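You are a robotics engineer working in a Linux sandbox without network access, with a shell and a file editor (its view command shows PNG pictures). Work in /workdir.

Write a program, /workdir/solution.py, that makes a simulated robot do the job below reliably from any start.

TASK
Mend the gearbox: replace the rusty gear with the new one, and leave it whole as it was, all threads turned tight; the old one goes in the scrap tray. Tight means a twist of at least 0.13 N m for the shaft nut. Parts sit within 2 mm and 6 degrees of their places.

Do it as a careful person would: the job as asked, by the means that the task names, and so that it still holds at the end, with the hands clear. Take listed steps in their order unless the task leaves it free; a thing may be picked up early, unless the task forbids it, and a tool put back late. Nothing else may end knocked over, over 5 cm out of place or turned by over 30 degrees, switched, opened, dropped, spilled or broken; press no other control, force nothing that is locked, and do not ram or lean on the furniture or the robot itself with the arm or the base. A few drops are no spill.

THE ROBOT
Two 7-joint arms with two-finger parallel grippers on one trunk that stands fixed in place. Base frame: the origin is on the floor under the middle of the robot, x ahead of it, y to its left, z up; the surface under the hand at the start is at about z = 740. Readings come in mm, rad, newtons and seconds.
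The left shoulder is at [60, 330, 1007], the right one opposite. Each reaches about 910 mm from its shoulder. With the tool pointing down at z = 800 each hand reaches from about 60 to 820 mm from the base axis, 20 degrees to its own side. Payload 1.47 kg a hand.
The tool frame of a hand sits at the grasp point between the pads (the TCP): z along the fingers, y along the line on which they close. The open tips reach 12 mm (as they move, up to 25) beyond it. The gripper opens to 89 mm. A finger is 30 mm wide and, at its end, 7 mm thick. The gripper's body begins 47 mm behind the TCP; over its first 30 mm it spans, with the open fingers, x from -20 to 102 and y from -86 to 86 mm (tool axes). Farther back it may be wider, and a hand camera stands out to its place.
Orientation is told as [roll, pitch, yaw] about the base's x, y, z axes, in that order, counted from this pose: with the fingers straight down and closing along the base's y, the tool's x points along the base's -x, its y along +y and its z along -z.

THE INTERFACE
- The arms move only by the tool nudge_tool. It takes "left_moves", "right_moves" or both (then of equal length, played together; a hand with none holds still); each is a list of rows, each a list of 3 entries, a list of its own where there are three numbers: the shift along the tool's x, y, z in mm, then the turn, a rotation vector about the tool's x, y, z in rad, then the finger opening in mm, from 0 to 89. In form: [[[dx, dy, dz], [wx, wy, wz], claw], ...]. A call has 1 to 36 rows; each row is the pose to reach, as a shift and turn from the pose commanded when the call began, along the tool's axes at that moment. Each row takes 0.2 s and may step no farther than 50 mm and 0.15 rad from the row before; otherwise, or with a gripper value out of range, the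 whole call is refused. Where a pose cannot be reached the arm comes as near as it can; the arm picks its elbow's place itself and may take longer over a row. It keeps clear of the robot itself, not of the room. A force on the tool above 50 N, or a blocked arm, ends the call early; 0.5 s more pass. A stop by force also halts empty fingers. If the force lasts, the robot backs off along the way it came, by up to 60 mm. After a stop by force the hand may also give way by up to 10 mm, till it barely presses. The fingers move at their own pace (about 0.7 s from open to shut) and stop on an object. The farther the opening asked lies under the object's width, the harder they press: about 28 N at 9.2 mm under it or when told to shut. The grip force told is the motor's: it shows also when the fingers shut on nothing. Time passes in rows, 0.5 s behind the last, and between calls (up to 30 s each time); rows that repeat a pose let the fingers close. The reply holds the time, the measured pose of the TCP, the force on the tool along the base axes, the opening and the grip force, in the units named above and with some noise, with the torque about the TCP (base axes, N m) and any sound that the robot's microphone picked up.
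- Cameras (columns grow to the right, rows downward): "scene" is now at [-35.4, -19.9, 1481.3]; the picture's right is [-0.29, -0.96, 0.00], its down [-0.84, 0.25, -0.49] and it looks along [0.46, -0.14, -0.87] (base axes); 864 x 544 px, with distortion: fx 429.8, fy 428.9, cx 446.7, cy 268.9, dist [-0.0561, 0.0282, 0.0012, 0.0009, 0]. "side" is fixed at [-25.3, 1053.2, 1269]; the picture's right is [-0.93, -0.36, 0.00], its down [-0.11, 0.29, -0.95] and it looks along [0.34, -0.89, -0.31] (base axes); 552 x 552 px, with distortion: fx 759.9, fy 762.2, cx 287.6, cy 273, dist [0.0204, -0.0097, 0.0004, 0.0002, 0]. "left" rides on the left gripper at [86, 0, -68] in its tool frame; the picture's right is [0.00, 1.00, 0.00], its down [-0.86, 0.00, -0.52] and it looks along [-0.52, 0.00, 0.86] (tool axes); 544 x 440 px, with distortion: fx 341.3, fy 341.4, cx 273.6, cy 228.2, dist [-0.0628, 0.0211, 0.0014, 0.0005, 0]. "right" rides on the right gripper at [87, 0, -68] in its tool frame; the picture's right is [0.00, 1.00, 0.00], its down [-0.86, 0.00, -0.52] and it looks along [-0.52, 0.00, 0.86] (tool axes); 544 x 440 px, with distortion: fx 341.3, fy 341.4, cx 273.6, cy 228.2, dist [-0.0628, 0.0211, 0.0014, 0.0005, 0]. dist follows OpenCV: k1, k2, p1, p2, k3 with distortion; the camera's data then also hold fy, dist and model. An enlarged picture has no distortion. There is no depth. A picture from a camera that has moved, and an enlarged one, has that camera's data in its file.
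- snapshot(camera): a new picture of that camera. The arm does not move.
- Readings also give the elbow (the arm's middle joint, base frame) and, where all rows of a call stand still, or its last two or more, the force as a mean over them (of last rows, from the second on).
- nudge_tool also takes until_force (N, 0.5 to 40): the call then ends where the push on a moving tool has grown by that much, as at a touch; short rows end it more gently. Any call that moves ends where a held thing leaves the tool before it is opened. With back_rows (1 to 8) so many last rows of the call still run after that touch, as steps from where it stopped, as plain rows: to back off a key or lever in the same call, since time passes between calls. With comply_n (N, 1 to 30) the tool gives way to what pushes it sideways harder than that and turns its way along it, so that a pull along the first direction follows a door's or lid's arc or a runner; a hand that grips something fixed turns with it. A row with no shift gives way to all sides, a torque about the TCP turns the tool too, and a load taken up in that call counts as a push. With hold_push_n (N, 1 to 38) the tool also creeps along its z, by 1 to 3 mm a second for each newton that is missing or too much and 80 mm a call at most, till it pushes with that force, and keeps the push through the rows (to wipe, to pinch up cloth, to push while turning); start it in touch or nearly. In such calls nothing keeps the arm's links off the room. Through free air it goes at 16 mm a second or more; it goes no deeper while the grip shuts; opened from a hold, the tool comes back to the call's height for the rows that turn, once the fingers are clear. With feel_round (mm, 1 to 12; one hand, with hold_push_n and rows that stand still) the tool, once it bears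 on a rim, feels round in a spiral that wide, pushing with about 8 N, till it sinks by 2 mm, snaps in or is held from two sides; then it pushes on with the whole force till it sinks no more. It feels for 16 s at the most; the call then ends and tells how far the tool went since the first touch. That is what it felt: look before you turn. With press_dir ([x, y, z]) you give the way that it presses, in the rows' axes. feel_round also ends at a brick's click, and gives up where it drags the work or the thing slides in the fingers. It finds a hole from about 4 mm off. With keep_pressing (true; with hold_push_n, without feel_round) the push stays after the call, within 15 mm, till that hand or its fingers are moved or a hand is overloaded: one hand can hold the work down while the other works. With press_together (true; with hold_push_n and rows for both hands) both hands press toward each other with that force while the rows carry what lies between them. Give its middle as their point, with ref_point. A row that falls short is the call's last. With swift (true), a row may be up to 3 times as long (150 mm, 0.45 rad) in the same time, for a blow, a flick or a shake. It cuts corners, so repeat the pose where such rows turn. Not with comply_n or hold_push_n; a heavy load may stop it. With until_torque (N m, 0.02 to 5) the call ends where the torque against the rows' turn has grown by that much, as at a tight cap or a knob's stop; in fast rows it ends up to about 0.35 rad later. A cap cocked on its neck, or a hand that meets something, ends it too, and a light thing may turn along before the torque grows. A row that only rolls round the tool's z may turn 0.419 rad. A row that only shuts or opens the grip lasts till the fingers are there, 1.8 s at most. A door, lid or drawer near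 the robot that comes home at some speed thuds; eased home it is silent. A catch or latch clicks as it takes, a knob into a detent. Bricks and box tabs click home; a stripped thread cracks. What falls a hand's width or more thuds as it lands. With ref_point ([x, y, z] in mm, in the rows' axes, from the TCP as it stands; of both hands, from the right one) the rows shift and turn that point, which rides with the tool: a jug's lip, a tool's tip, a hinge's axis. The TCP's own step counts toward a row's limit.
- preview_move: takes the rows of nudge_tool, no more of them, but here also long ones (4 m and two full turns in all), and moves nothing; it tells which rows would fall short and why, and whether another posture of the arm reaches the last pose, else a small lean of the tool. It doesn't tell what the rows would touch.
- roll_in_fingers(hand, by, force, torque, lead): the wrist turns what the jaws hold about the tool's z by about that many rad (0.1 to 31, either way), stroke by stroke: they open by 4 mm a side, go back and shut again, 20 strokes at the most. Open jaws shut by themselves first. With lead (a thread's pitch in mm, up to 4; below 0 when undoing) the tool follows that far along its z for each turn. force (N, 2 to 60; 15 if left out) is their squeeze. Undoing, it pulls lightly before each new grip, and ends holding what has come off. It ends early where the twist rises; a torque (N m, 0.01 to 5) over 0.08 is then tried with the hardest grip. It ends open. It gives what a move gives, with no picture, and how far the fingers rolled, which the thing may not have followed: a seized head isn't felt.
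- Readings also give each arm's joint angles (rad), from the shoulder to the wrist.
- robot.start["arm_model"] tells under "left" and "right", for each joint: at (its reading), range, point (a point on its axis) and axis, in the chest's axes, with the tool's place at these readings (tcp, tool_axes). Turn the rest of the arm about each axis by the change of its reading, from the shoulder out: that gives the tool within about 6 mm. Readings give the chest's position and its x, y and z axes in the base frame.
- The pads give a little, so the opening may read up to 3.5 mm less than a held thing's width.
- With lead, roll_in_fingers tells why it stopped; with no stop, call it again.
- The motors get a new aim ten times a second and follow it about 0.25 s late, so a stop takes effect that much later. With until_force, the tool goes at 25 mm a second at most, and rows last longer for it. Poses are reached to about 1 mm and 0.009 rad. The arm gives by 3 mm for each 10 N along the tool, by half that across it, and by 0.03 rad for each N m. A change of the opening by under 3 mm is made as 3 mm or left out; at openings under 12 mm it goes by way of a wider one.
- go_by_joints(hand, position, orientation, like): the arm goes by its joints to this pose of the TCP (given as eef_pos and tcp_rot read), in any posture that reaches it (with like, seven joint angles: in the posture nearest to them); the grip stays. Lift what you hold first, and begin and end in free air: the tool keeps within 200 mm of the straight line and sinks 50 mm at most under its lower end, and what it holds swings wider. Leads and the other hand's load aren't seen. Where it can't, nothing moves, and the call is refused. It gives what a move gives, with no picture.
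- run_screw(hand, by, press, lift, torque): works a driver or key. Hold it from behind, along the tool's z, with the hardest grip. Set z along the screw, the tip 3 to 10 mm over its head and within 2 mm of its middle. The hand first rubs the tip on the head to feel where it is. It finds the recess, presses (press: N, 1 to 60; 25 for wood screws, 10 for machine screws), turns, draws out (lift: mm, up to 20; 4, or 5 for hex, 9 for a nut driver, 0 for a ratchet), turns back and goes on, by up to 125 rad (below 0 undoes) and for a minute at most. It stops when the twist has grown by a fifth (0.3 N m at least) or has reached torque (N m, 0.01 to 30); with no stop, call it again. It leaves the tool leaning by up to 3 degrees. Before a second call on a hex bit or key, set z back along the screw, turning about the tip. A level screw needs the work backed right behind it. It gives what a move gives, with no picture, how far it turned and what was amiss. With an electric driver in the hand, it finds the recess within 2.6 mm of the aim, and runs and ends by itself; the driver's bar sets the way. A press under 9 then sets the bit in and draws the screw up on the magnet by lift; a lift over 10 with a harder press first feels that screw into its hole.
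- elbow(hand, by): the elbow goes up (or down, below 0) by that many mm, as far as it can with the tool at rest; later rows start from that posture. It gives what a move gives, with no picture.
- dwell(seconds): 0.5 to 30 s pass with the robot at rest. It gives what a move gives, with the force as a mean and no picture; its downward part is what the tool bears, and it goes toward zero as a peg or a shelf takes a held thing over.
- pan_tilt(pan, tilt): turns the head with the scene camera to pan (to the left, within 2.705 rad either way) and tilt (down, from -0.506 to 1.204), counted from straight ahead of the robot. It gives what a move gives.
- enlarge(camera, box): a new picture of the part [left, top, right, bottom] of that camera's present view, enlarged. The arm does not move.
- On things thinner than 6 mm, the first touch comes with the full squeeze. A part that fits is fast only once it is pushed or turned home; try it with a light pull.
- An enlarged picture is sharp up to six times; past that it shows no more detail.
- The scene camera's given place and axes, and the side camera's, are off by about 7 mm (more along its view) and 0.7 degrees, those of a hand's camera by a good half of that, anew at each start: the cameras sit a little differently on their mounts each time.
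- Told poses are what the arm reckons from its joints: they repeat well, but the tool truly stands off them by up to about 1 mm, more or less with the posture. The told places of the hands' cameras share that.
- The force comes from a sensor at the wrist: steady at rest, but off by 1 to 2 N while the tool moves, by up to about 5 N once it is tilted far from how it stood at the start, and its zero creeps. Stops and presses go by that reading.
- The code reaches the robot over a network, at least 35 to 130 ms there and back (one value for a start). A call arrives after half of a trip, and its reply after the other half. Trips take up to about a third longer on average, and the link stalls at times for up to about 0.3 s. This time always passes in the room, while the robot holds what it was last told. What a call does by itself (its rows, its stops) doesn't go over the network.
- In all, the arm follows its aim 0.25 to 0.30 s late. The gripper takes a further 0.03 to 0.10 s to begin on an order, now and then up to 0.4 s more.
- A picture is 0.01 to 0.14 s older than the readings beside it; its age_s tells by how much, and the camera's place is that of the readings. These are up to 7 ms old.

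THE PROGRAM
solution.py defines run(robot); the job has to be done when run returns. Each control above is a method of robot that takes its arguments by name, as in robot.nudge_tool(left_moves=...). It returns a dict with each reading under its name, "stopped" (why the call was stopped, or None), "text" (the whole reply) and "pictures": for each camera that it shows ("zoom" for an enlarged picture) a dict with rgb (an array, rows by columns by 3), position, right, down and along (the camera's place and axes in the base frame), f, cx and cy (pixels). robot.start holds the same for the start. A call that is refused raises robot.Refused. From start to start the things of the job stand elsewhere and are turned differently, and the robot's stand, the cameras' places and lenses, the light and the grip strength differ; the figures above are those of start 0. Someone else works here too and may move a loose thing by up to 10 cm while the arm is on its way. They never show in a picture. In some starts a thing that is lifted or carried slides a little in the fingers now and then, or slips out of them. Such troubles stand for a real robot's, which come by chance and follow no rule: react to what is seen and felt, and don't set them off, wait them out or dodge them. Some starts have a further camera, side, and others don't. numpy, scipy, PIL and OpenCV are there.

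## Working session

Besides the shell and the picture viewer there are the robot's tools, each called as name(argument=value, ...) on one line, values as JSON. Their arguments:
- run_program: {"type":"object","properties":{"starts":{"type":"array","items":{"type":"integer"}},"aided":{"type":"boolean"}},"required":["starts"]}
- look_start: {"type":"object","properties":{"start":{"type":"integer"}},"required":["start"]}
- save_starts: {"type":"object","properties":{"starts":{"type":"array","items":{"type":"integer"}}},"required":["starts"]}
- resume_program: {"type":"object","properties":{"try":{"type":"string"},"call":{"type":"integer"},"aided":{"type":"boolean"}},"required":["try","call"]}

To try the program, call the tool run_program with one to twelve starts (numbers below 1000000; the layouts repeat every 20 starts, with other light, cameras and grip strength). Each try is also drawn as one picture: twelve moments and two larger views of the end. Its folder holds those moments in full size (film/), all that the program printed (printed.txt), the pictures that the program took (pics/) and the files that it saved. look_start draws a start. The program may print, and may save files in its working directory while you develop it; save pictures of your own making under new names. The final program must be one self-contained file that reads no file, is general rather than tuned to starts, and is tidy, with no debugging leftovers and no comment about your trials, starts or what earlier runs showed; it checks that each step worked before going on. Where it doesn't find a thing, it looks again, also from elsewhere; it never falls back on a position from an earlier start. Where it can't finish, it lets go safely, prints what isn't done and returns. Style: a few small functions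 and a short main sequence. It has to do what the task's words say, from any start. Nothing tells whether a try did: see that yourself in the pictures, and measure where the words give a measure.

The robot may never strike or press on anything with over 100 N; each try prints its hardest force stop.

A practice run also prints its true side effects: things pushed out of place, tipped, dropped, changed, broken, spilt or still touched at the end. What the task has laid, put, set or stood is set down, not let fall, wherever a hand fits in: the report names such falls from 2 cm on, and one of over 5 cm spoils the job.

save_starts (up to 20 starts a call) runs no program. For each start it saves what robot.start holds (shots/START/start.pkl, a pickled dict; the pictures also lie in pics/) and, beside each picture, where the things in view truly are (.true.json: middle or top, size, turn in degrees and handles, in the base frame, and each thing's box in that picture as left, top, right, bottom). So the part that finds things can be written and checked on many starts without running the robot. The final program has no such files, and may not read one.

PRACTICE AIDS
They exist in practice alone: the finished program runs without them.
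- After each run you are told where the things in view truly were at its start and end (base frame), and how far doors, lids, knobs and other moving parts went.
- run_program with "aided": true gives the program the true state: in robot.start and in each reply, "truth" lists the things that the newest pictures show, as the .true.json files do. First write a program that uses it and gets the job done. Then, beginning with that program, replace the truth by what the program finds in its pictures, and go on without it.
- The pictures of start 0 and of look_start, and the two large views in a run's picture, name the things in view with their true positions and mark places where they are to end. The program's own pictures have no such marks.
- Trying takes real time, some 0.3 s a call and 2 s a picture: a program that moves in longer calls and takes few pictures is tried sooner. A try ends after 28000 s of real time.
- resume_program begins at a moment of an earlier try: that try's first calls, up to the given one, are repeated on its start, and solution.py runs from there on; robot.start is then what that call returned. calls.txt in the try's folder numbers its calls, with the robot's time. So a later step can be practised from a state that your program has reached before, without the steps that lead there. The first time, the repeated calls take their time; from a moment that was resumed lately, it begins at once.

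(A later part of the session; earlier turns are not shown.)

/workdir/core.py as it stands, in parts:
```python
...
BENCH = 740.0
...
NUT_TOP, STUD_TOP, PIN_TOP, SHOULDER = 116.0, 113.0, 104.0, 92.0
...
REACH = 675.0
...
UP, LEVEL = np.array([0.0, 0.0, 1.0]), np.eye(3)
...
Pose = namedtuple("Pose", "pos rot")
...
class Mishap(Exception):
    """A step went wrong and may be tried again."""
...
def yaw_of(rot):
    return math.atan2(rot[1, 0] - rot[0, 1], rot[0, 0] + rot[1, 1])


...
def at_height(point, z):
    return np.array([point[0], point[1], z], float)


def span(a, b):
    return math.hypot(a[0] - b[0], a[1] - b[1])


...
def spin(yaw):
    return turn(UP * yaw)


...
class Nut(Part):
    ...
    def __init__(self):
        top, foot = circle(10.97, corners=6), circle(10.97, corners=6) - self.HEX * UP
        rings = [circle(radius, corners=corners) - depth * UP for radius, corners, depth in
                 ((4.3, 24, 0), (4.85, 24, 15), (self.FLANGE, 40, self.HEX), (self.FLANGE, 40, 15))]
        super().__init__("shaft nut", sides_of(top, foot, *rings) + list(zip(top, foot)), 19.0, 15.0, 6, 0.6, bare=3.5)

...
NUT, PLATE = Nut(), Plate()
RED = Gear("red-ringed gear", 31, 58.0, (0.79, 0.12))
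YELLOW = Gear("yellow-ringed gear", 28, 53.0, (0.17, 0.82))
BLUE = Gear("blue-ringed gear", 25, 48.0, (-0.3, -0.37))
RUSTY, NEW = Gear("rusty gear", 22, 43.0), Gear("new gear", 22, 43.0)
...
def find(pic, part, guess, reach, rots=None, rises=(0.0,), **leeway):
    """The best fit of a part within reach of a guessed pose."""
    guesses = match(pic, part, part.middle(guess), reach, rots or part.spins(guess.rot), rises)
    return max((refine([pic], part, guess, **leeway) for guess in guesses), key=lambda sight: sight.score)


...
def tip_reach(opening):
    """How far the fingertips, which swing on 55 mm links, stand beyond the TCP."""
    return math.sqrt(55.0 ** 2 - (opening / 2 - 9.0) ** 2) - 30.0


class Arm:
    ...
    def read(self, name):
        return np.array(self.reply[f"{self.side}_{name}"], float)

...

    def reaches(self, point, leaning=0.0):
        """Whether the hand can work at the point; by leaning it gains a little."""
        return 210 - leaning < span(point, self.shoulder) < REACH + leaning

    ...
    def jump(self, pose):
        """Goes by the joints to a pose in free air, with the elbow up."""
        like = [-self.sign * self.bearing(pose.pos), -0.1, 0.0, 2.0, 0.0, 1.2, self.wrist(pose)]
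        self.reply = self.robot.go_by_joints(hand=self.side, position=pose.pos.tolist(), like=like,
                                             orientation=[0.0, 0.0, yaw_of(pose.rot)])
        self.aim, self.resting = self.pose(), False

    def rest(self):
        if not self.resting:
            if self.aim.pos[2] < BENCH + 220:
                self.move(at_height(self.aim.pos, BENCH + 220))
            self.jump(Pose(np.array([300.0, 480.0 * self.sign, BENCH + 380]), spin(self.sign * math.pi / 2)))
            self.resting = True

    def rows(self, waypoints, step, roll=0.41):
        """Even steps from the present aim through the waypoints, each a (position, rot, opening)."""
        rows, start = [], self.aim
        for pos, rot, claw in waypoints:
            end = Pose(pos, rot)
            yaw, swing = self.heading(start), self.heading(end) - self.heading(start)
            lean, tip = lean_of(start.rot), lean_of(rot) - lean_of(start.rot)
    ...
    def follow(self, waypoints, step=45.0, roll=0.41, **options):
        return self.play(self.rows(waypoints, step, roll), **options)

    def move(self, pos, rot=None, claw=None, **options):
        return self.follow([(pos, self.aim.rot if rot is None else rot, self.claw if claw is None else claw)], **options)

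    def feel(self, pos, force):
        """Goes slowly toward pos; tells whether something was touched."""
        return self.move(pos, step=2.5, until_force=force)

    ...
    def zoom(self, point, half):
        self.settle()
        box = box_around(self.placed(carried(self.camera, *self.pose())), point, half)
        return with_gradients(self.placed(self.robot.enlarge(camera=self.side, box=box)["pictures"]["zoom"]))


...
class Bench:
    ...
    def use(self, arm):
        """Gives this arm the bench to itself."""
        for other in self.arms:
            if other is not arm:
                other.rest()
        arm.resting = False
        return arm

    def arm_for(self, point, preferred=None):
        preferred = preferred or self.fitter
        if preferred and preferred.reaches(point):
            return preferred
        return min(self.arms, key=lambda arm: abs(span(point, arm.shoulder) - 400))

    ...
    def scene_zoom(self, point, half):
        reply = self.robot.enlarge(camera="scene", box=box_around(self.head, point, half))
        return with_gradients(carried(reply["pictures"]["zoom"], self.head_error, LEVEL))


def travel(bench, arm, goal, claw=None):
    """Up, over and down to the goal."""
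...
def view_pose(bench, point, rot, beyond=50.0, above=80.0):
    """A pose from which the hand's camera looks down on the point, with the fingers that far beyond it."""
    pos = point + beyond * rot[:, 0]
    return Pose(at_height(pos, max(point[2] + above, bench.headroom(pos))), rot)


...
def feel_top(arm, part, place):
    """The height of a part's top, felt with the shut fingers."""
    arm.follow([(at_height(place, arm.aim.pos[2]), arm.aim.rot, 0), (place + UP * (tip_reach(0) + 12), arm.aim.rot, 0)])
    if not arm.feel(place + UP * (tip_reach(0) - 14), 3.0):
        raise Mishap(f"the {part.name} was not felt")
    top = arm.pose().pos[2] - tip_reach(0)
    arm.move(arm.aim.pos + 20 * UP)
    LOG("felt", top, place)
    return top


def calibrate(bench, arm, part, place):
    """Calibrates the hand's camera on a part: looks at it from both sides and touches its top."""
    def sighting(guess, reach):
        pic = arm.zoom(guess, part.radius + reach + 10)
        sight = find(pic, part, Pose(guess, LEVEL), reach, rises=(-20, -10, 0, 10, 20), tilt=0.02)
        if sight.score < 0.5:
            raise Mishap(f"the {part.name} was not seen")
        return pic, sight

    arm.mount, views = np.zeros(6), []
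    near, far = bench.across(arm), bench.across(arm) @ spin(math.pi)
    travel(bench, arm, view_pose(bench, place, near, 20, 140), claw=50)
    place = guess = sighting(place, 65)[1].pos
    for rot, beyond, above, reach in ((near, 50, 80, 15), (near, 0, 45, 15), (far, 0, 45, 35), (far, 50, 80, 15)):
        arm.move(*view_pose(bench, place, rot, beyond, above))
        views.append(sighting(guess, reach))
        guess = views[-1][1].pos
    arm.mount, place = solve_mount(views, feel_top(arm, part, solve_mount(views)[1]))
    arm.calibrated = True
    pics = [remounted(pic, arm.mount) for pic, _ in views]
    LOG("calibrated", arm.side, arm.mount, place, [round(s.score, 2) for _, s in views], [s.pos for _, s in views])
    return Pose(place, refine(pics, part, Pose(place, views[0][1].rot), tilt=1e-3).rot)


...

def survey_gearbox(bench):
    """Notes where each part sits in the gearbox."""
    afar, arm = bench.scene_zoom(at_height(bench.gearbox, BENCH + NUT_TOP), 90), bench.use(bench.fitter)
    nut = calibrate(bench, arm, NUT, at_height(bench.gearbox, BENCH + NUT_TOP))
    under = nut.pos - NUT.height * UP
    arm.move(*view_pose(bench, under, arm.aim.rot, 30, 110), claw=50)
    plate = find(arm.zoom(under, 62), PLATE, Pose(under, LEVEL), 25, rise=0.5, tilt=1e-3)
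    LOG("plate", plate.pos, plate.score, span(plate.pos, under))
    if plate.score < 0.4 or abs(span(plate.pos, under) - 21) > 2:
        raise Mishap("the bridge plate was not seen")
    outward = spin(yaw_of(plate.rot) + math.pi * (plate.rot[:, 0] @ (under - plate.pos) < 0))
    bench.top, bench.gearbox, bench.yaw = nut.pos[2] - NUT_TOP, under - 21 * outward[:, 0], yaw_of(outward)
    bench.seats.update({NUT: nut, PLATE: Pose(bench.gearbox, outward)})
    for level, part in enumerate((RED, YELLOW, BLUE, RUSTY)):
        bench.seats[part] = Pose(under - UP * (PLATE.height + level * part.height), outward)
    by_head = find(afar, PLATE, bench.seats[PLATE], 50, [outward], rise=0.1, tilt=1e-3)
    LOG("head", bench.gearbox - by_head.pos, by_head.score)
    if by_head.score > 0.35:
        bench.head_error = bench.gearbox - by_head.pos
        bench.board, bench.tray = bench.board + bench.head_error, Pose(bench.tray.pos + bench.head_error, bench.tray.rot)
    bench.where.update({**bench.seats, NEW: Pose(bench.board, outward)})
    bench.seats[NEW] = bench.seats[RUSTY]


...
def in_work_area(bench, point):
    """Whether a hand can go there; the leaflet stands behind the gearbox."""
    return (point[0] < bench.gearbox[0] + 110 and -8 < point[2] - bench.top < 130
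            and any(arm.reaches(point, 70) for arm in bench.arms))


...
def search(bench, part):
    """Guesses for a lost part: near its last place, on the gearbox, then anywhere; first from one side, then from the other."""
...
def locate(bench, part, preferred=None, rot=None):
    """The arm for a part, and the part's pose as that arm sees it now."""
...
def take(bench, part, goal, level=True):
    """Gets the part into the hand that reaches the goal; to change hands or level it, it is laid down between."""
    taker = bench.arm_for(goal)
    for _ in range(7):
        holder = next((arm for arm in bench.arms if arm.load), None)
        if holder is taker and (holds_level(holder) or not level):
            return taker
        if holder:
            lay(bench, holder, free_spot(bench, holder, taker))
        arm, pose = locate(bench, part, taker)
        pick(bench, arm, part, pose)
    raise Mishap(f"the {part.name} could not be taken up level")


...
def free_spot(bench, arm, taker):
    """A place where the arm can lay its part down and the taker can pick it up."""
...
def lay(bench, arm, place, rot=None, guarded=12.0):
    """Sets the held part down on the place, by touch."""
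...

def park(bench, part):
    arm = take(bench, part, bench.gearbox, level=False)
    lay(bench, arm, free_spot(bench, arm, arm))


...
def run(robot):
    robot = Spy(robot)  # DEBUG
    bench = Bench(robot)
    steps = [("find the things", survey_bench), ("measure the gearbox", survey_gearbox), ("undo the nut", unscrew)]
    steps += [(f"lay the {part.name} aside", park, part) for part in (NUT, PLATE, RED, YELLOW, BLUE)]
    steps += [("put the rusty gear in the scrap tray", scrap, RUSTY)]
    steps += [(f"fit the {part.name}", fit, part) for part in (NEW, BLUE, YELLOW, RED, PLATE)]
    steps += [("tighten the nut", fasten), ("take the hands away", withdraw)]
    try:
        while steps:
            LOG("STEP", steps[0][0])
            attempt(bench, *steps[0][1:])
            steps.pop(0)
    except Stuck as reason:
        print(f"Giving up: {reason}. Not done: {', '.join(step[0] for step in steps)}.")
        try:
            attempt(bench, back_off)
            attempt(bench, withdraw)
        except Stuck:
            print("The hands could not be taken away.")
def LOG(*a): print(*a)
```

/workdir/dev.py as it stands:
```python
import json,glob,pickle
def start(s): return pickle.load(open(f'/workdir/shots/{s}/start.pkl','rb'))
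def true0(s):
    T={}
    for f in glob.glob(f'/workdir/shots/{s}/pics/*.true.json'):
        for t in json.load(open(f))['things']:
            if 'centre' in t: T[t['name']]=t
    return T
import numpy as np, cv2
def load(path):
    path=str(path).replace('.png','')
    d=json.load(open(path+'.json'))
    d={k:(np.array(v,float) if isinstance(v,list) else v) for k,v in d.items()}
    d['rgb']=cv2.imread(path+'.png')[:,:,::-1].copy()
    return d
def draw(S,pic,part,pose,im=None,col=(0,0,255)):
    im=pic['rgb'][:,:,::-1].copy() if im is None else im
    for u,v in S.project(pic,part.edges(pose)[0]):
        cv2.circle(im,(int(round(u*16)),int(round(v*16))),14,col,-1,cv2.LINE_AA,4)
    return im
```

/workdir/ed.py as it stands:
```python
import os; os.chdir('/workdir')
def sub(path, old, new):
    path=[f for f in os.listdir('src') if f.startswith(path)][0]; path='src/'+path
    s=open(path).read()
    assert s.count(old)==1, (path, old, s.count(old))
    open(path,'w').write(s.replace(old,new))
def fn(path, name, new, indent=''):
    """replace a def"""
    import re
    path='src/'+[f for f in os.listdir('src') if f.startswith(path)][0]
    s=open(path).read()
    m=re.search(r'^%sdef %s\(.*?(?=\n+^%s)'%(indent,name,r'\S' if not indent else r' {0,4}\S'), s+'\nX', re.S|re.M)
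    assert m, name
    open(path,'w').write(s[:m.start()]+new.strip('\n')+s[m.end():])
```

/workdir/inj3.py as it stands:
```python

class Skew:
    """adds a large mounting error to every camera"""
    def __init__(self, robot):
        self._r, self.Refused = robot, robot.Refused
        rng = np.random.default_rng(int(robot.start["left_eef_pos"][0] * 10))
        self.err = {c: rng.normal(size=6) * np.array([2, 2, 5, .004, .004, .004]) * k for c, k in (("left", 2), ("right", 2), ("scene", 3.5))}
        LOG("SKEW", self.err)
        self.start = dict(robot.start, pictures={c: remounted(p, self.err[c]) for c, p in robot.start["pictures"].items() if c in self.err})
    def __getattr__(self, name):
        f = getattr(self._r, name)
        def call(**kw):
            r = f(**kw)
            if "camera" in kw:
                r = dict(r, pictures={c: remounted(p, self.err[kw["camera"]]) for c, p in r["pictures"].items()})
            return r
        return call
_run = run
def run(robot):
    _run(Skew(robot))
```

```bash
cd /workdir && python3 - <<'E'
import glob,re,numpy as np
from dev import *
np.set_printoptions(precision=1,suppress=True,linewidth=200)
LT={}
for i in list(range(20))+list(range(100,179)):
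    for k,v in true0(i).items(): LT.setdefault(i%20,{})[k]=np.array(v['centre'])
R={};F=[]
for f in sorted(glob.glob('runs/01[6-9]*/log.txt')+glob.glob('runs/02*/log.txt')):
    s=int(f.split('start')[1].split('/')[0]); T=LT[s%20]; t=open(f).read()
    m=re.search(r'^spotted(.*)',t,re.M); h=re.search(r'^head \[(.*?)\]',t,re.M)
    if not(m and h): continue
    b,tr,g=[np.array(x.split(),float) for x in re.findall(r'\[(.*?)\]',m[1])]
    R[s,f[5:8]=='027']=np.array([T['new gear']-b,T['scrap tray']-tr,T['bridge plate']-g,np.array(h[1].split(),float)])[:,:2]
    F+=[float(a)-float(b.split()[2]) for a,b in re.findall(r'felt (\S+) \[(.*?)\]',t)]
A=np.array(list(R.values())); print(len(A))
for n,k in (('stand',2),('plate',3)):
    for m,j in (('gear',0),('tray',1)): print(n,m,(A[:,j]-A[:,k]).mean(0),(A[:,j]-A[:,k]).std(0),np.abs(A[:,j]-A[:,k]).max(0))
print('stand-plate',(A[:,2]-A[:,3]).mean(0),(A[:,2]-A[:,3]).std(0),np.abs(A[:,2]-A[:,3]).max(0))
print('felt',np.percentile(F,[0,1,50,99,100]))
E
grep -l "found no way" runs/*/log.txt runs/*/printed.txt
```

```text
53
stand gear [7.6 1.1] [7.4 6. ] [32.5 23.5]
stand tray [ 9.1 -4.5] [7.9 4.4] [40.7 14.9]
plate gear [4.9 1.2] [4.9 5.7] [24.9 22.3]
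plate tray [ 6.4 -4.5] [5.1 4.4] [29.6 13.6]
stand-plate [-2.7  0.1] [4.9 2.1] [14.8  4.9]
felt [-8.1 -6.3 -0.3  8.6  8.9]
runs/027_start121/log.txt
runs/027_start121/printed.txt
```

```bash
cd /workdir && cat > e4.py <<'E'
from ed import *
fn('e','rest','''    def rest(self):
        if self.resting:
            return
        home = Pose(np.array([300.0, 480.0 * self.sign, BENCH + 380]), spin(self.sign * math.pi / 2))
        if self.aim.pos[2] < BENCH + 220:
            self.move(at_height(self.aim.pos, BENCH + 220))
        try:
            self.jump(home)
        except self.robot.Refused:
            self.move((self.aim.pos + home.pos) / 2)
            self.jump(home)
        self.resting = True
''',indent='    ')
sub('f','''    arm.follow([(at_height(place, arm.aim.pos[2]), arm.aim.rot, 0), (place + UP * (tip_reach(0) + 12), arm.aim.rot, 0)])
    if not arm.feel(place + UP * (tip_reach(0) - 14), 3.0):''','''    touch = place + tip_reach(0) * UP
    arm.follow([(at_height(place, z), arm.aim.rot, 0) for z in (arm.aim.pos[2], touch[2] + 18)])
    if not arm.feel(touch - 18 * UP, 3.0):''')
sub('f','if sight.score < 0.5:','if sight.score < min(0.5, part.least):')
sub('f','        arm.move(*view_pose(bench, place, rot, beyond, above))\n','        travel(bench, arm, view_pose(bench, place, rot, beyond, above))\n')
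fn('f','survey_gearbox','''def align_head(bench, afar, spotted):
    """Corrects the head camera, and what it has spotted, by where it saw the gearbox."""
    guess = Pose(at_height(spotted, bench.gearbox[2]), bench.seats[PLATE].rot)
    plate = find(afar, PLATE, guess, 25, [guess.rot], rise=0.1, tilt=1e-3)
    bench.head_error = bench.gearbox - (plate if plate.score > 0.3 else guess).pos
    LOG("head", bench.head_error, plate.score, bench.gearbox - guess.pos)
    bench.board, bench.tray = bench.board + bench.head_error, Pose(bench.tray.pos + bench.head_error, bench.tray.rot)


def survey_gearbox(bench):
    """Notes where each part sits in the gearbox."""
    spotted, arm = at_height(bench.gearbox, BENCH + NUT_TOP), bench.fitter
    arm.rest()
    afar = bench.scene_zoom(spotted, 90)
    nut = calibrate(bench, bench.use(arm), NUT, spotted)
    under = nut.pos - NUT.height * UP
    arm.move(*view_pose(bench, under, arm.aim.rot, 30, 110), claw=50)
    plate = find(arm.zoom(under, 62), PLATE, Pose(under, LEVEL), 25, rise=0.5, tilt=1e-3)
    LOG("plate", plate.pos, plate.score, span(plate.pos, under))
    if plate.score < 0.4 or abs(span(plate.pos, under) - 21) > 2:
        raise Mishap("the bridge plate was not seen")
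    outward = spin(yaw_of(plate.rot) + math.pi * (plate.rot[:, 0] @ (under - plate.pos) < 0))
    bench.top, bench.gearbox, bench.yaw = nut.pos[2] - NUT_TOP, under - 21 * outward[:, 0], yaw_of(outward)
    bench.seats.update({NUT: nut, PLATE: Pose(bench.gearbox, outward)})
    for level, part in enumerate((RED, YELLOW, BLUE, RUSTY)):
        bench.seats[part] = Pose(under - UP * (PLATE.height + level * part.height), outward)
    align_head(bench, afar, spotted)
    bench.where.update({**bench.seats, NEW: Pose(bench.board, outward)})
    bench.seats[NEW] = bench.seats[RUSTY]
''')
sub('h','def park(bench, part):','''def prepare(bench):
    """Calibrates the arm that serves the tray, and brings the new gear within the fitter's reach."""
    arm, nut = bench.arm_for(bench.tray.pos), bench.seats[NUT].pos
    if arm.reaches(nut) and not arm.calibrated:
        calibrate(bench, bench.use(arm), NUT, nut)
    if bench.holder() or not bench.fitter.reaches(locate(bench, NEW)[1].pos, -5):
        arm = take(bench, NEW, bench.where[NEW].pos, level=False)
        lay(bench, arm, free_spot(bench, arm, bench.fitter))


def park(bench, part):''')
sub('f','''    def arm_for(self, point, preferred=None):''','''    def holder(self):
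        return next((arm for arm in self.arms if arm.load), None)

    def arm_for(self, point, preferred=None):''')
sub('g','holder = next((arm for arm in bench.arms if arm.load), None)','holder = bench.holder()')
sub('e','''    def reaches(self, point, leaning=0.0):
        """Whether the hand can work at the point; by leaning it gains a little."""
        return 210 - leaning < span(point, self.shoulder) < REACH + leaning''','''    def reaches(self, point, leeway=0.0):
        return 210 - leeway < span(point, self.shoulder) < REACH + leeway''')
sub('g','"""Whether a hand can go there; the leaflet','"""Whether a hand can go there, if need be by leaning; the leaflet')
sub('h','''    steps = [("find the things", survey_bench), ("measure the gearbox", survey_gearbox), ("undo the nut", unscrew)]
''','''    steps = [("find the things", survey_bench), ("measure the gearbox", survey_gearbox),
             ("lay the new gear ready", prepare), ("undo the nut", unscrew)]
''')
E
python3 e4.py && cat > inj4.py <<'E'

_survey = survey_bench
def survey_bench(bench):
    """the other arm as the fitter where it can reach"""
    _survey(bench)
    other = next(a for a in bench.arms if a is not bench.fitter)
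    if abs(span(bench.gearbox, other.shoulder) - span(bench.gearbox, bench.fitter.shoulder)) < 90 and span(bench.gearbox, other.shoulder) < 650 and 380 < bench.gearbox[0] < 595:
        bench.fitter = other
E
./mk inj3.py inj4.py; python3 - <<'E'
import numpy as np, core as S
from dev import *
LT={}
for i in list(range(20))+list(range(100,179)):
    for k,v in true0(i).items(): LT.setdefault(i%20,{})[k]=np.array(v['centre'])
for i,T in LT.items(): print(i,T['bridge plate'][:2],[[round(S.span(T[n],(60,y))) for n in ('shaft nut','new gear','scrap tray')] for y in (330,-330)])
E
```

```text
0 [ 415. -110.] [[582, 313, 785], [407, 682, 255]]
1 [615. -10.] [[662, 500, 786], [630, 837, 481]]
2 [565. -60.] [[651, 464, 789], [563, 814, 420]]
3 [565. -60.] [[651, 465, 767], [563, 786, 432]]
4 [465. -60.] [[577, 372, 768], [475, 726, 319]]
5 [465.  90.] [[482, 357, 629], [569, 851, 333]]
6 [465.  40.] [[511, 364, 645], [535, 800, 317]]
7 [665. -60.] [[731, 539, 827], [654, 851, 495]]
8 [415. -10.] [[506, 308, 639], [464, 755, 263]]
9 [465. -60.] [[577, 345, 702], [475, 708, 287]]
10 [ 415. -110.] [[582, 310, 753], [407, 678, 256]]
11 [ 415. -110.] [[582, 307, 746], [407, 653, 276]]
12 [465. -60.] [[577, 348, 749], [475, 708, 345]]
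13 [415. -10.] [[506, 305, 638], [464, 741, 281]]
14 [465. 140.] [[457, 412, 598], [605, 942, 353]]
15 [ 415. -210.] [[664, 362, 887], [369, 548, 340]]
16 [ 415. -110.] [[582, 300, 772], [407, 666, 254]]
17 [ 465. -160.] [[652, 370, 771], [432, 647, 314]]
18 [415.  90.] [[441, 328, 605], [534, 865, 266]]
19 [615. -60.] [[691, 517, 819], [608, 804, 500]]
```

run_program(starts=[121,127,122,123,124,128,139,147], aided=true)

```text
start 121: the program ran to its end; ended at 560 s after 328 calls; force stops 0; side effects: none; picture: runs/028_start121/film.png
truly, at the start (base frame, mm): new gear middle [560.0, 341.0, 766.0], turned -94.0 degrees; blue-ringed gear middle [615.0, -31.0, 799.0], turned -90.0 degrees; yellow-ringed gear middle [615.0, -31.0, 812.0], turned -90.0 degrees; red-ringed gear middle [615.0, -31.0, 825.0], turned -90.0 degrees; bridge plate middle [615.0, -10.0, 836.0], turned -90.0 degrees; shaft nut middle [615.0, -31.0, 848.0], turned -90.0 degrees; rusty gear middle [615.0, -31.0, 786.0], turned -90.0 degrees; scrap tray top [540.0, -293.0, 744.0], turned -67.0 degrees; scrap tray middle [540.0, -293.0, 757.0], turned -67.0 degrees; spare gear board middle [514.0, 264.0, 752.0], turned -94.0 degrees; gearbox case middle [615.0, -10.0, 796.0], turned -90.0 degrees
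truly, at the end (base frame, mm): new gear middle [615.0, -31.0, 786.0], turned -138.0 degrees; blue-ringed gear middle [615.0, -31.0, 799.0], turned -90.0 degrees; yellow-ringed gear middle [615.0, -31.0, 812.0], turned -91.0 degrees; red-ringed gear middle [615.0, -31.0, 825.0], turned -91.0 degrees; bridge plate middle [615.0, -11.0, 836.0], turned 89.0 degrees; shaft nut middle [615.0, -31.0, 848.0], turned -61.0 degrees; rusty gear middle [539.0, -293.0, 750.0], turned -112.0 degrees; scrap tray top [540.0, -293.0, 744.0], turned -67.0 degrees
Setback: the new gear has left the fingers
Setback: the bridge plate has left the fingers
Setback: the shaft nut has left the fingers

start 127: the program ran to its end; ended at 567 s after 338 calls; force stops 0; side effects: none; picture: runs/028_start127/film.png
truly, at the start (base frame, mm): new gear middle [599.0, 329.0, 766.0], turned -90.0 degrees; blue-ringed gear middle [665.0, -81.0, 799.0], turned -90.0 degrees; yellow-ringed gear middle [665.0, -81.0, 812.0], turned -90.0 degrees; red-ringed gear middle [665.0, -81.0, 825.0], turned -90.0 degrees; bridge plate middle [665.0, -60.0, 836.0], turned -90.0 degrees; shaft nut middle [665.0, -81.0, 848.0], turned -90.0 degrees; rusty gear middle [665.0, -81.0, 786.0], turned -90.0 degrees; scrap tray top [555.0, -332.0, 744.0], turned -74.0 degrees; scrap tray middle [555.0, -332.0, 757.0], turned -74.0 degrees; spare gear board middle [559.0, 249.0, 752.0], turned -90.0 degrees
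truly, at the end (base frame, mm): new gear middle [665.0, -81.0, 786.0], turned -90.0 degrees; blue-ringed gear middle [665.0, -81.0, 799.0], turned -90.0 degrees; yellow-ringed gear middle [665.0, -81.0, 812.0], turned -91.0 degrees; red-ringed gear middle [665.0, -81.0, 825.0], turned -91.0 degrees; bridge plate middle [665.0, -60.0, 836.0], turned -91.0 degrees; shaft nut middle [665.0, -81.0, 848.0], turned -7.0 degrees; rusty gear middle [558.0, -334.0, 750.0], turned -119.0 degrees; scrap tray top [555.0, -332.0, 744.0], turned -74.0 degrees
Setback: the shaft nut was not felt
Setback: the shaft nut has left the fingers
Setback: the blue-ringed gear has left the fingers

start 122: the program ran to its end; ended at 476 s after 274 calls; force stops 0; side effects: none; picture: runs/028_start122/film.png
truly, at the start (base frame, mm): new gear middle [524.0, 339.0, 766.0], turned -93.0 degrees; blue-ringed gear middle [565.0, -81.0, 799.0], turned -90.0 degrees; yellow-ringed gear middle [565.0, -81.0, 812.0], turned -90.0 degrees; red-ringed gear middle [565.0, -81.0, 825.0], turned -90.0 degrees; bridge plate middle [565.0, -60.0, 836.0], turned -90.0 degrees; shaft nut middle [565.0, -81.0, 848.0], turned -90.0 degrees; rusty gear middle [565.0, -81.0, 786.0], turned -90.0 degrees; scrap tray top [480.0, -338.0, 744.0], turned -106.0 degrees; spare gear board middle [480.0, 261.0, 752.0], turned -93.0 degrees; scrap tray middle [480.0, -338.0, 757.0], turned -106.0 degrees; gearbox case middle [565.0, -60.0, 796.0], turned -90.0 degrees; yellow wiping cloth middle [694.0, 241.0, 756.0], its own corners [[653.0, 278.0, 741.0], [739.0, 248.0, 741.0], [636.0, 186.0, 766.0], [587.0, 280.0, 742.0]], 32% lying open
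truly, at the end (base frame, mm): new gear middle [565.0, -81.0, 786.0], turned -90.0 degrees; blue-ringed gear middle [565.0, -81.0, 799.0], turned -90.0 degrees; yellow-ringed gear middle [565.0, -81.0, 812.0], turned -90.0 degrees; red-ringed gear middle [565.0, -81.0, 825.0], turned -90.0 degrees; bridge plate middle [565.0, -60.0, 836.0], turned -91.0 degrees; shaft nut middle [565.0, -81.0, 848.0], turned 122.0 degrees; rusty gear middle [482.0, -339.0, 750.0], turned -152.0 degrees; scrap tray top [480.0, -338.0, 744.0], turned -106.0 degrees; scrap tray middle [480.0, -338.0, 757.0], turned -106.0 degrees

start 123: the program ran to its end; ended at 483 s after 287 calls; force stops 0; side effects: none; picture: runs/028_start123/film.png
truly, at the start (base frame, mm): new gear middle [524.0, 304.0, 766.0], turned -93.0 degrees; blue-ringed gear middle [565.0, -81.0, 799.0], turned -90.0 degrees; yellow-ringed gear middle [565.0, -81.0, 812.0], turned -90.0 degrees; red-ringed gear middle [565.0, -81.0, 825.0], turned -90.0 degrees; bridge plate middle [565.0, -60.0, 836.0], turned -90.0 degrees; shaft nut middle [565.0, -81.0, 848.0], turned -90.0 degrees; rusty gear middle [565.0, -81.0, 786.0], turned -90.0 degrees; scrap tray top [491.0, -305.0, 744.0], turned -64.0 degrees; spare gear board middle [479.0, 227.0, 752.0], turned -93.0 degrees; gearbox case middle [565.0, -60.0, 796.0], turned -90.0 degrees; scrap tray middle [491.0, -305.0, 757.0], turned -64.0 degrees
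truly, at the end (base frame, mm): new gear middle [565.0, -81.0, 786.0], turned -90.0 degrees; blue-ringed gear middle [565.0, -81.0, 799.0], turned -91.0 degrees; yellow-ringed gear middle [565.0, -81.0, 812.0], turned -91.0 degrees; red-ringed gear middle [565.0, -81.0, 825.0], turned -91.0 degrees; bridge plate middle [565.0, -60.0, 836.0], turned -91.0 degrees; shaft nut middle [565.0, -81.0, 848.0], turned 121.0 degrees; rusty gear middle [491.0, -303.0, 750.0], turned -108.0 degrees; scrap tray top [491.0, -305.0, 744.0], turned -64.0 degrees
Setback: the fingers did not get round the blue-ringed gear

start 124: the program ran to its end; ended at 496 s after 272 calls; force stops 0; side effects: none; picture: runs/028_start124/film.png
truly, at the start (base frame, mm): new gear middle [430.0, 295.0, 767.0], turned -90.0 degrees; blue-ringed gear middle [465.0, -81.0, 799.0], turned -90.0 degrees; yellow-ringed gear middle [465.0, -81.0, 812.0], turned -90.0 degrees; red-ringed gear middle [465.0, -81.0, 825.0], turned -90.0 degrees; bridge plate middle [465.0, -60.0, 836.0], turned -90.0 degrees; shaft nut middle [465.0, -81.0, 848.0], turned -90.0 degrees; rusty gear middle [465.0, -81.0, 786.0], turned -90.0 degrees; scrap tray top [377.0, -369.0, 744.0], turned -93.0 degrees; scrap tray middle [377.0, -369.0, 757.0], turned -93.0 degrees; cloth tote middle [700.0, -435.0, 786.0], turned -90.0 degrees; spare gear board middle [390.0, 215.0, 753.0], turned -90.0 degrees; gearbox case middle [465.0, -60.0, 796.0], turned -90.0 degrees; gearbox leaflet middle [749.0, -32.0, 873.0], turned -89.0 degrees; yellow wiping cloth middle [594.0, 241.0, 756.0], its own corners [[554.0, 280.0, 741.0], [639.0, 248.0, 741.0], [536.0, 184.0, 767.0], [487.0, 280.0, 740.0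]], 32% lying open
truly, at the end (base frame, mm): new gear middle [465.0, -81.0, 786.0], turned -90.0 degrees; blue-ringed gear middle [465.0, -81.0, 799.0], turned -90.0 degrees; yellow-ringed gear middle [465.0, -81.0, 812.0], turned -91.0 degrees; red-ringed gear middle [465.0, -81.0, 825.0], turned -91.0 degrees; bridge plate middle [465.0, -60.0, 836.0], turned -91.0 degrees; shaft nut middle [465.0, -81.0, 848.0], turned 112.0 degrees; rusty gear middle [377.0, -370.0, 750.0], turned -138.0 degrees; scrap tray top [377.0, -369.0, 744.0], turned -93.0 degrees; scrap tray middle [377.0, -369.0, 757.0], turned -93.0 degrees
Setback: the shaft nut was not seen

start 128: the program ran to its end; ended at 510 s after 299 calls; force stops 0; side effects: none; picture: runs/028_start128/film.png
truly, at the start (base frame, mm): new gear middle [367.0, 360.0, 766.0], turned -92.0 degrees; blue-ringed gear middle [415.0, -31.0, 799.0], turned -90.0 degrees; yellow-ringed gear middle [415.0, -31.0, 812.0], turned -90.0 degrees; red-ringed gear middle [415.0, -31.0, 825.0], turned -90.0 degrees; bridge plate middle [415.0, -10.0, 836.0], turned -90.0 degrees; shaft nut middle [415.0, -31.0, 848.0], turned -90.0 degrees; rusty gear middle [415.0, -31.0, 786.0], turned -90.0 degrees; scrap tray top [313.0, -257.0, 744.0], turned -126.0 degrees; yellow wiping cloth middle [544.0, 291.0, 756.0], its own corners [[504.0, 328.0, 741.0], [590.0, 298.0, 741.0], [486.0, 236.0, 766.0], [437.0, 330.0, 742.0]], 32% lying open; spare gear board middle [324.0, 282.0, 752.0], turned -92.0 degrees; gearbox case middle [415.0, -10.0, 796.0], turned -90.0 degrees; gearbox leaflet middle [693.0, 4.0, 873.0], turned -91.0 degrees; scrap tray middle [313.0, -257.0, 757.0], turned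 -126.0 degrees; red wiping cloth middle [724.0, 291.0, 761.0], its own corners [[807.0, 362.0, 741.0], [706.0, 320.0, 741.0], [646.0, 265.0, 741.0], [770.0, 302.0, 744.0]], 19% lying open
truly, at the end (base frame, mm): new gear middle [415.0, -31.0, 786.0], turned -90.0 degrees; blue-ringed gear middle [415.0, -31.0, 799.0], turned -90.0 degrees; yellow-ringed gear middle [415.0, -31.0, 812.0], turned -90.0 degrees; red-ringed gear middle [415.0, -31.0, 825.0], turned -90.0 degrees; bridge plate middle [416.0, -10.0, 836.0], turned -90.0 degrees; shaft nut middle [415.0, -31.0, 848.0], turned 79.0 degrees; rusty gear middle [310.0, -256.0, 750.0], turned -80.0 degrees; scrap tray top [313.0, -257.0, 744.0], turned -126.0 degrees; spare gear board middle [324.0, 282.0, 752.0], turned -92.0 degrees; white wiping cloth middle [528.0, 521.0, 763.0], its own corners [[542.0, 430.0, 741.0], [554.0, 515.0, 741.0], [535.0, 605.0, 741.0], [525.0, 448.0, 749.0]], 18% lying open; scrap tray middle [313.0, -257.0, 757.0], turned -126.0 degrees
Setback: the new gear has left the fingers
Setback: the fingers did not close on the yellow-ringed gear

start 139: the program ran to its end; ended at 469 s after 275 calls; force stops 0; side effects: none; picture: runs/028_start139/film.png
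truly, at the start (base frame, mm): new gear middle [576.0, 288.0, 766.0], turned -89.0 degrees; blue-ringed gear middle [615.0, -81.0, 799.0], turned -90.0 degrees; yellow-ringed gear middle [615.0, -81.0, 812.0], turned -90.0 degrees; red-ringed gear middle [615.0, -81.0, 825.0], turned -90.0 degrees; bridge plate middle [615.0, -60.0, 836.0], turned -90.0 degrees; shaft nut middle [615.0, -81.0, 848.0], turned -90.0 degrees; rusty gear middle [615.0, -81.0, 786.0], turned -90.0 degrees; scrap tray top [560.0, -319.0, 744.0], turned -97.0 degrees; spare gear board middle [537.0, 207.0, 752.0], turned -89.0 degrees; scrap tray middle [560.0, -319.0, 757.0], turned -97.0 degrees
truly, at the end (base frame, mm): new gear middle [615.0, -81.0, 786.0], turned -90.0 degrees; blue-ringed gear middle [615.0, -81.0, 799.0], turned -90.0 degrees; yellow-ringed gear middle [615.0, -81.0, 812.0], turned -90.0 degrees; red-ringed gear middle [615.0, -81.0, 825.0], turned -91.0 degrees; bridge plate middle [615.0, -59.0, 836.0], turned -91.0 degrees; shaft nut middle [615.0, -81.0, 848.0], turned 121.0 degrees; rusty gear middle [561.0, -317.0, 750.0], turned -142.0 degrees; scrap tray top [560.0, -319.0, 744.0], turned -97.0 degrees

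start 147: the program ran to its end; ended at 507 s after 289 calls; force stops 0; side effects: none; picture: runs/028_start147/film.png
truly, at the start (base frame, mm): new gear middle [599.0, 329.0, 766.0], turned -90.0 degrees; blue-ringed gear middle [665.0, -81.0, 799.0], turned -90.0 degrees; yellow-ringed gear middle [665.0, -81.0, 812.0], turned -90.0 degrees; red-ringed gear middle [665.0, -81.0, 825.0], turned -90.0 degrees; bridge plate middle [665.0, -60.0, 836.0], turned -90.0 degrees; shaft nut middle [665.0, -81.0, 848.0], turned -90.0 degrees; rusty gear middle [665.0, -81.0, 786.0], turned -90.0 degrees; scrap tray top [555.0, -332.0, 744.0], turned -74.0 degrees; spare gear board middle [559.0, 249.0, 752.0], turned -90.0 degrees; gearbox case middle [665.0, -60.0, 796.0], turned -90.0 degrees; yellow wiping cloth middle [794.0, 241.0, 756.0], its own corners [[753.0, 278.0, 741.0], [839.0, 248.0, 741.0], [736.0, 186.0, 766.0], [687.0, 280.0, 742.0]], 32% lying open
truly, at the end (base frame, mm): new gear middle [665.0, -81.0, 786.0], turned -91.0 degrees; blue-ringed gear middle [665.0, -81.0, 799.0], turned -92.0 degrees; yellow-ringed gear middle [665.0, -80.0, 812.0], turned -90.0 degrees; red-ringed gear middle [665.0, -81.0, 825.0], turned -90.0 degrees; bridge plate middle [665.0, -60.0, 836.0], turned -91.0 degrees; shaft nut middle [665.0, -81.0, 848.0], turned 121.0 degrees; rusty gear middle [557.0, -332.0, 750.0], turned -119.0 degrees; scrap tray top [555.0, -332.0, 744.0], turned -74.0 degrees
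```

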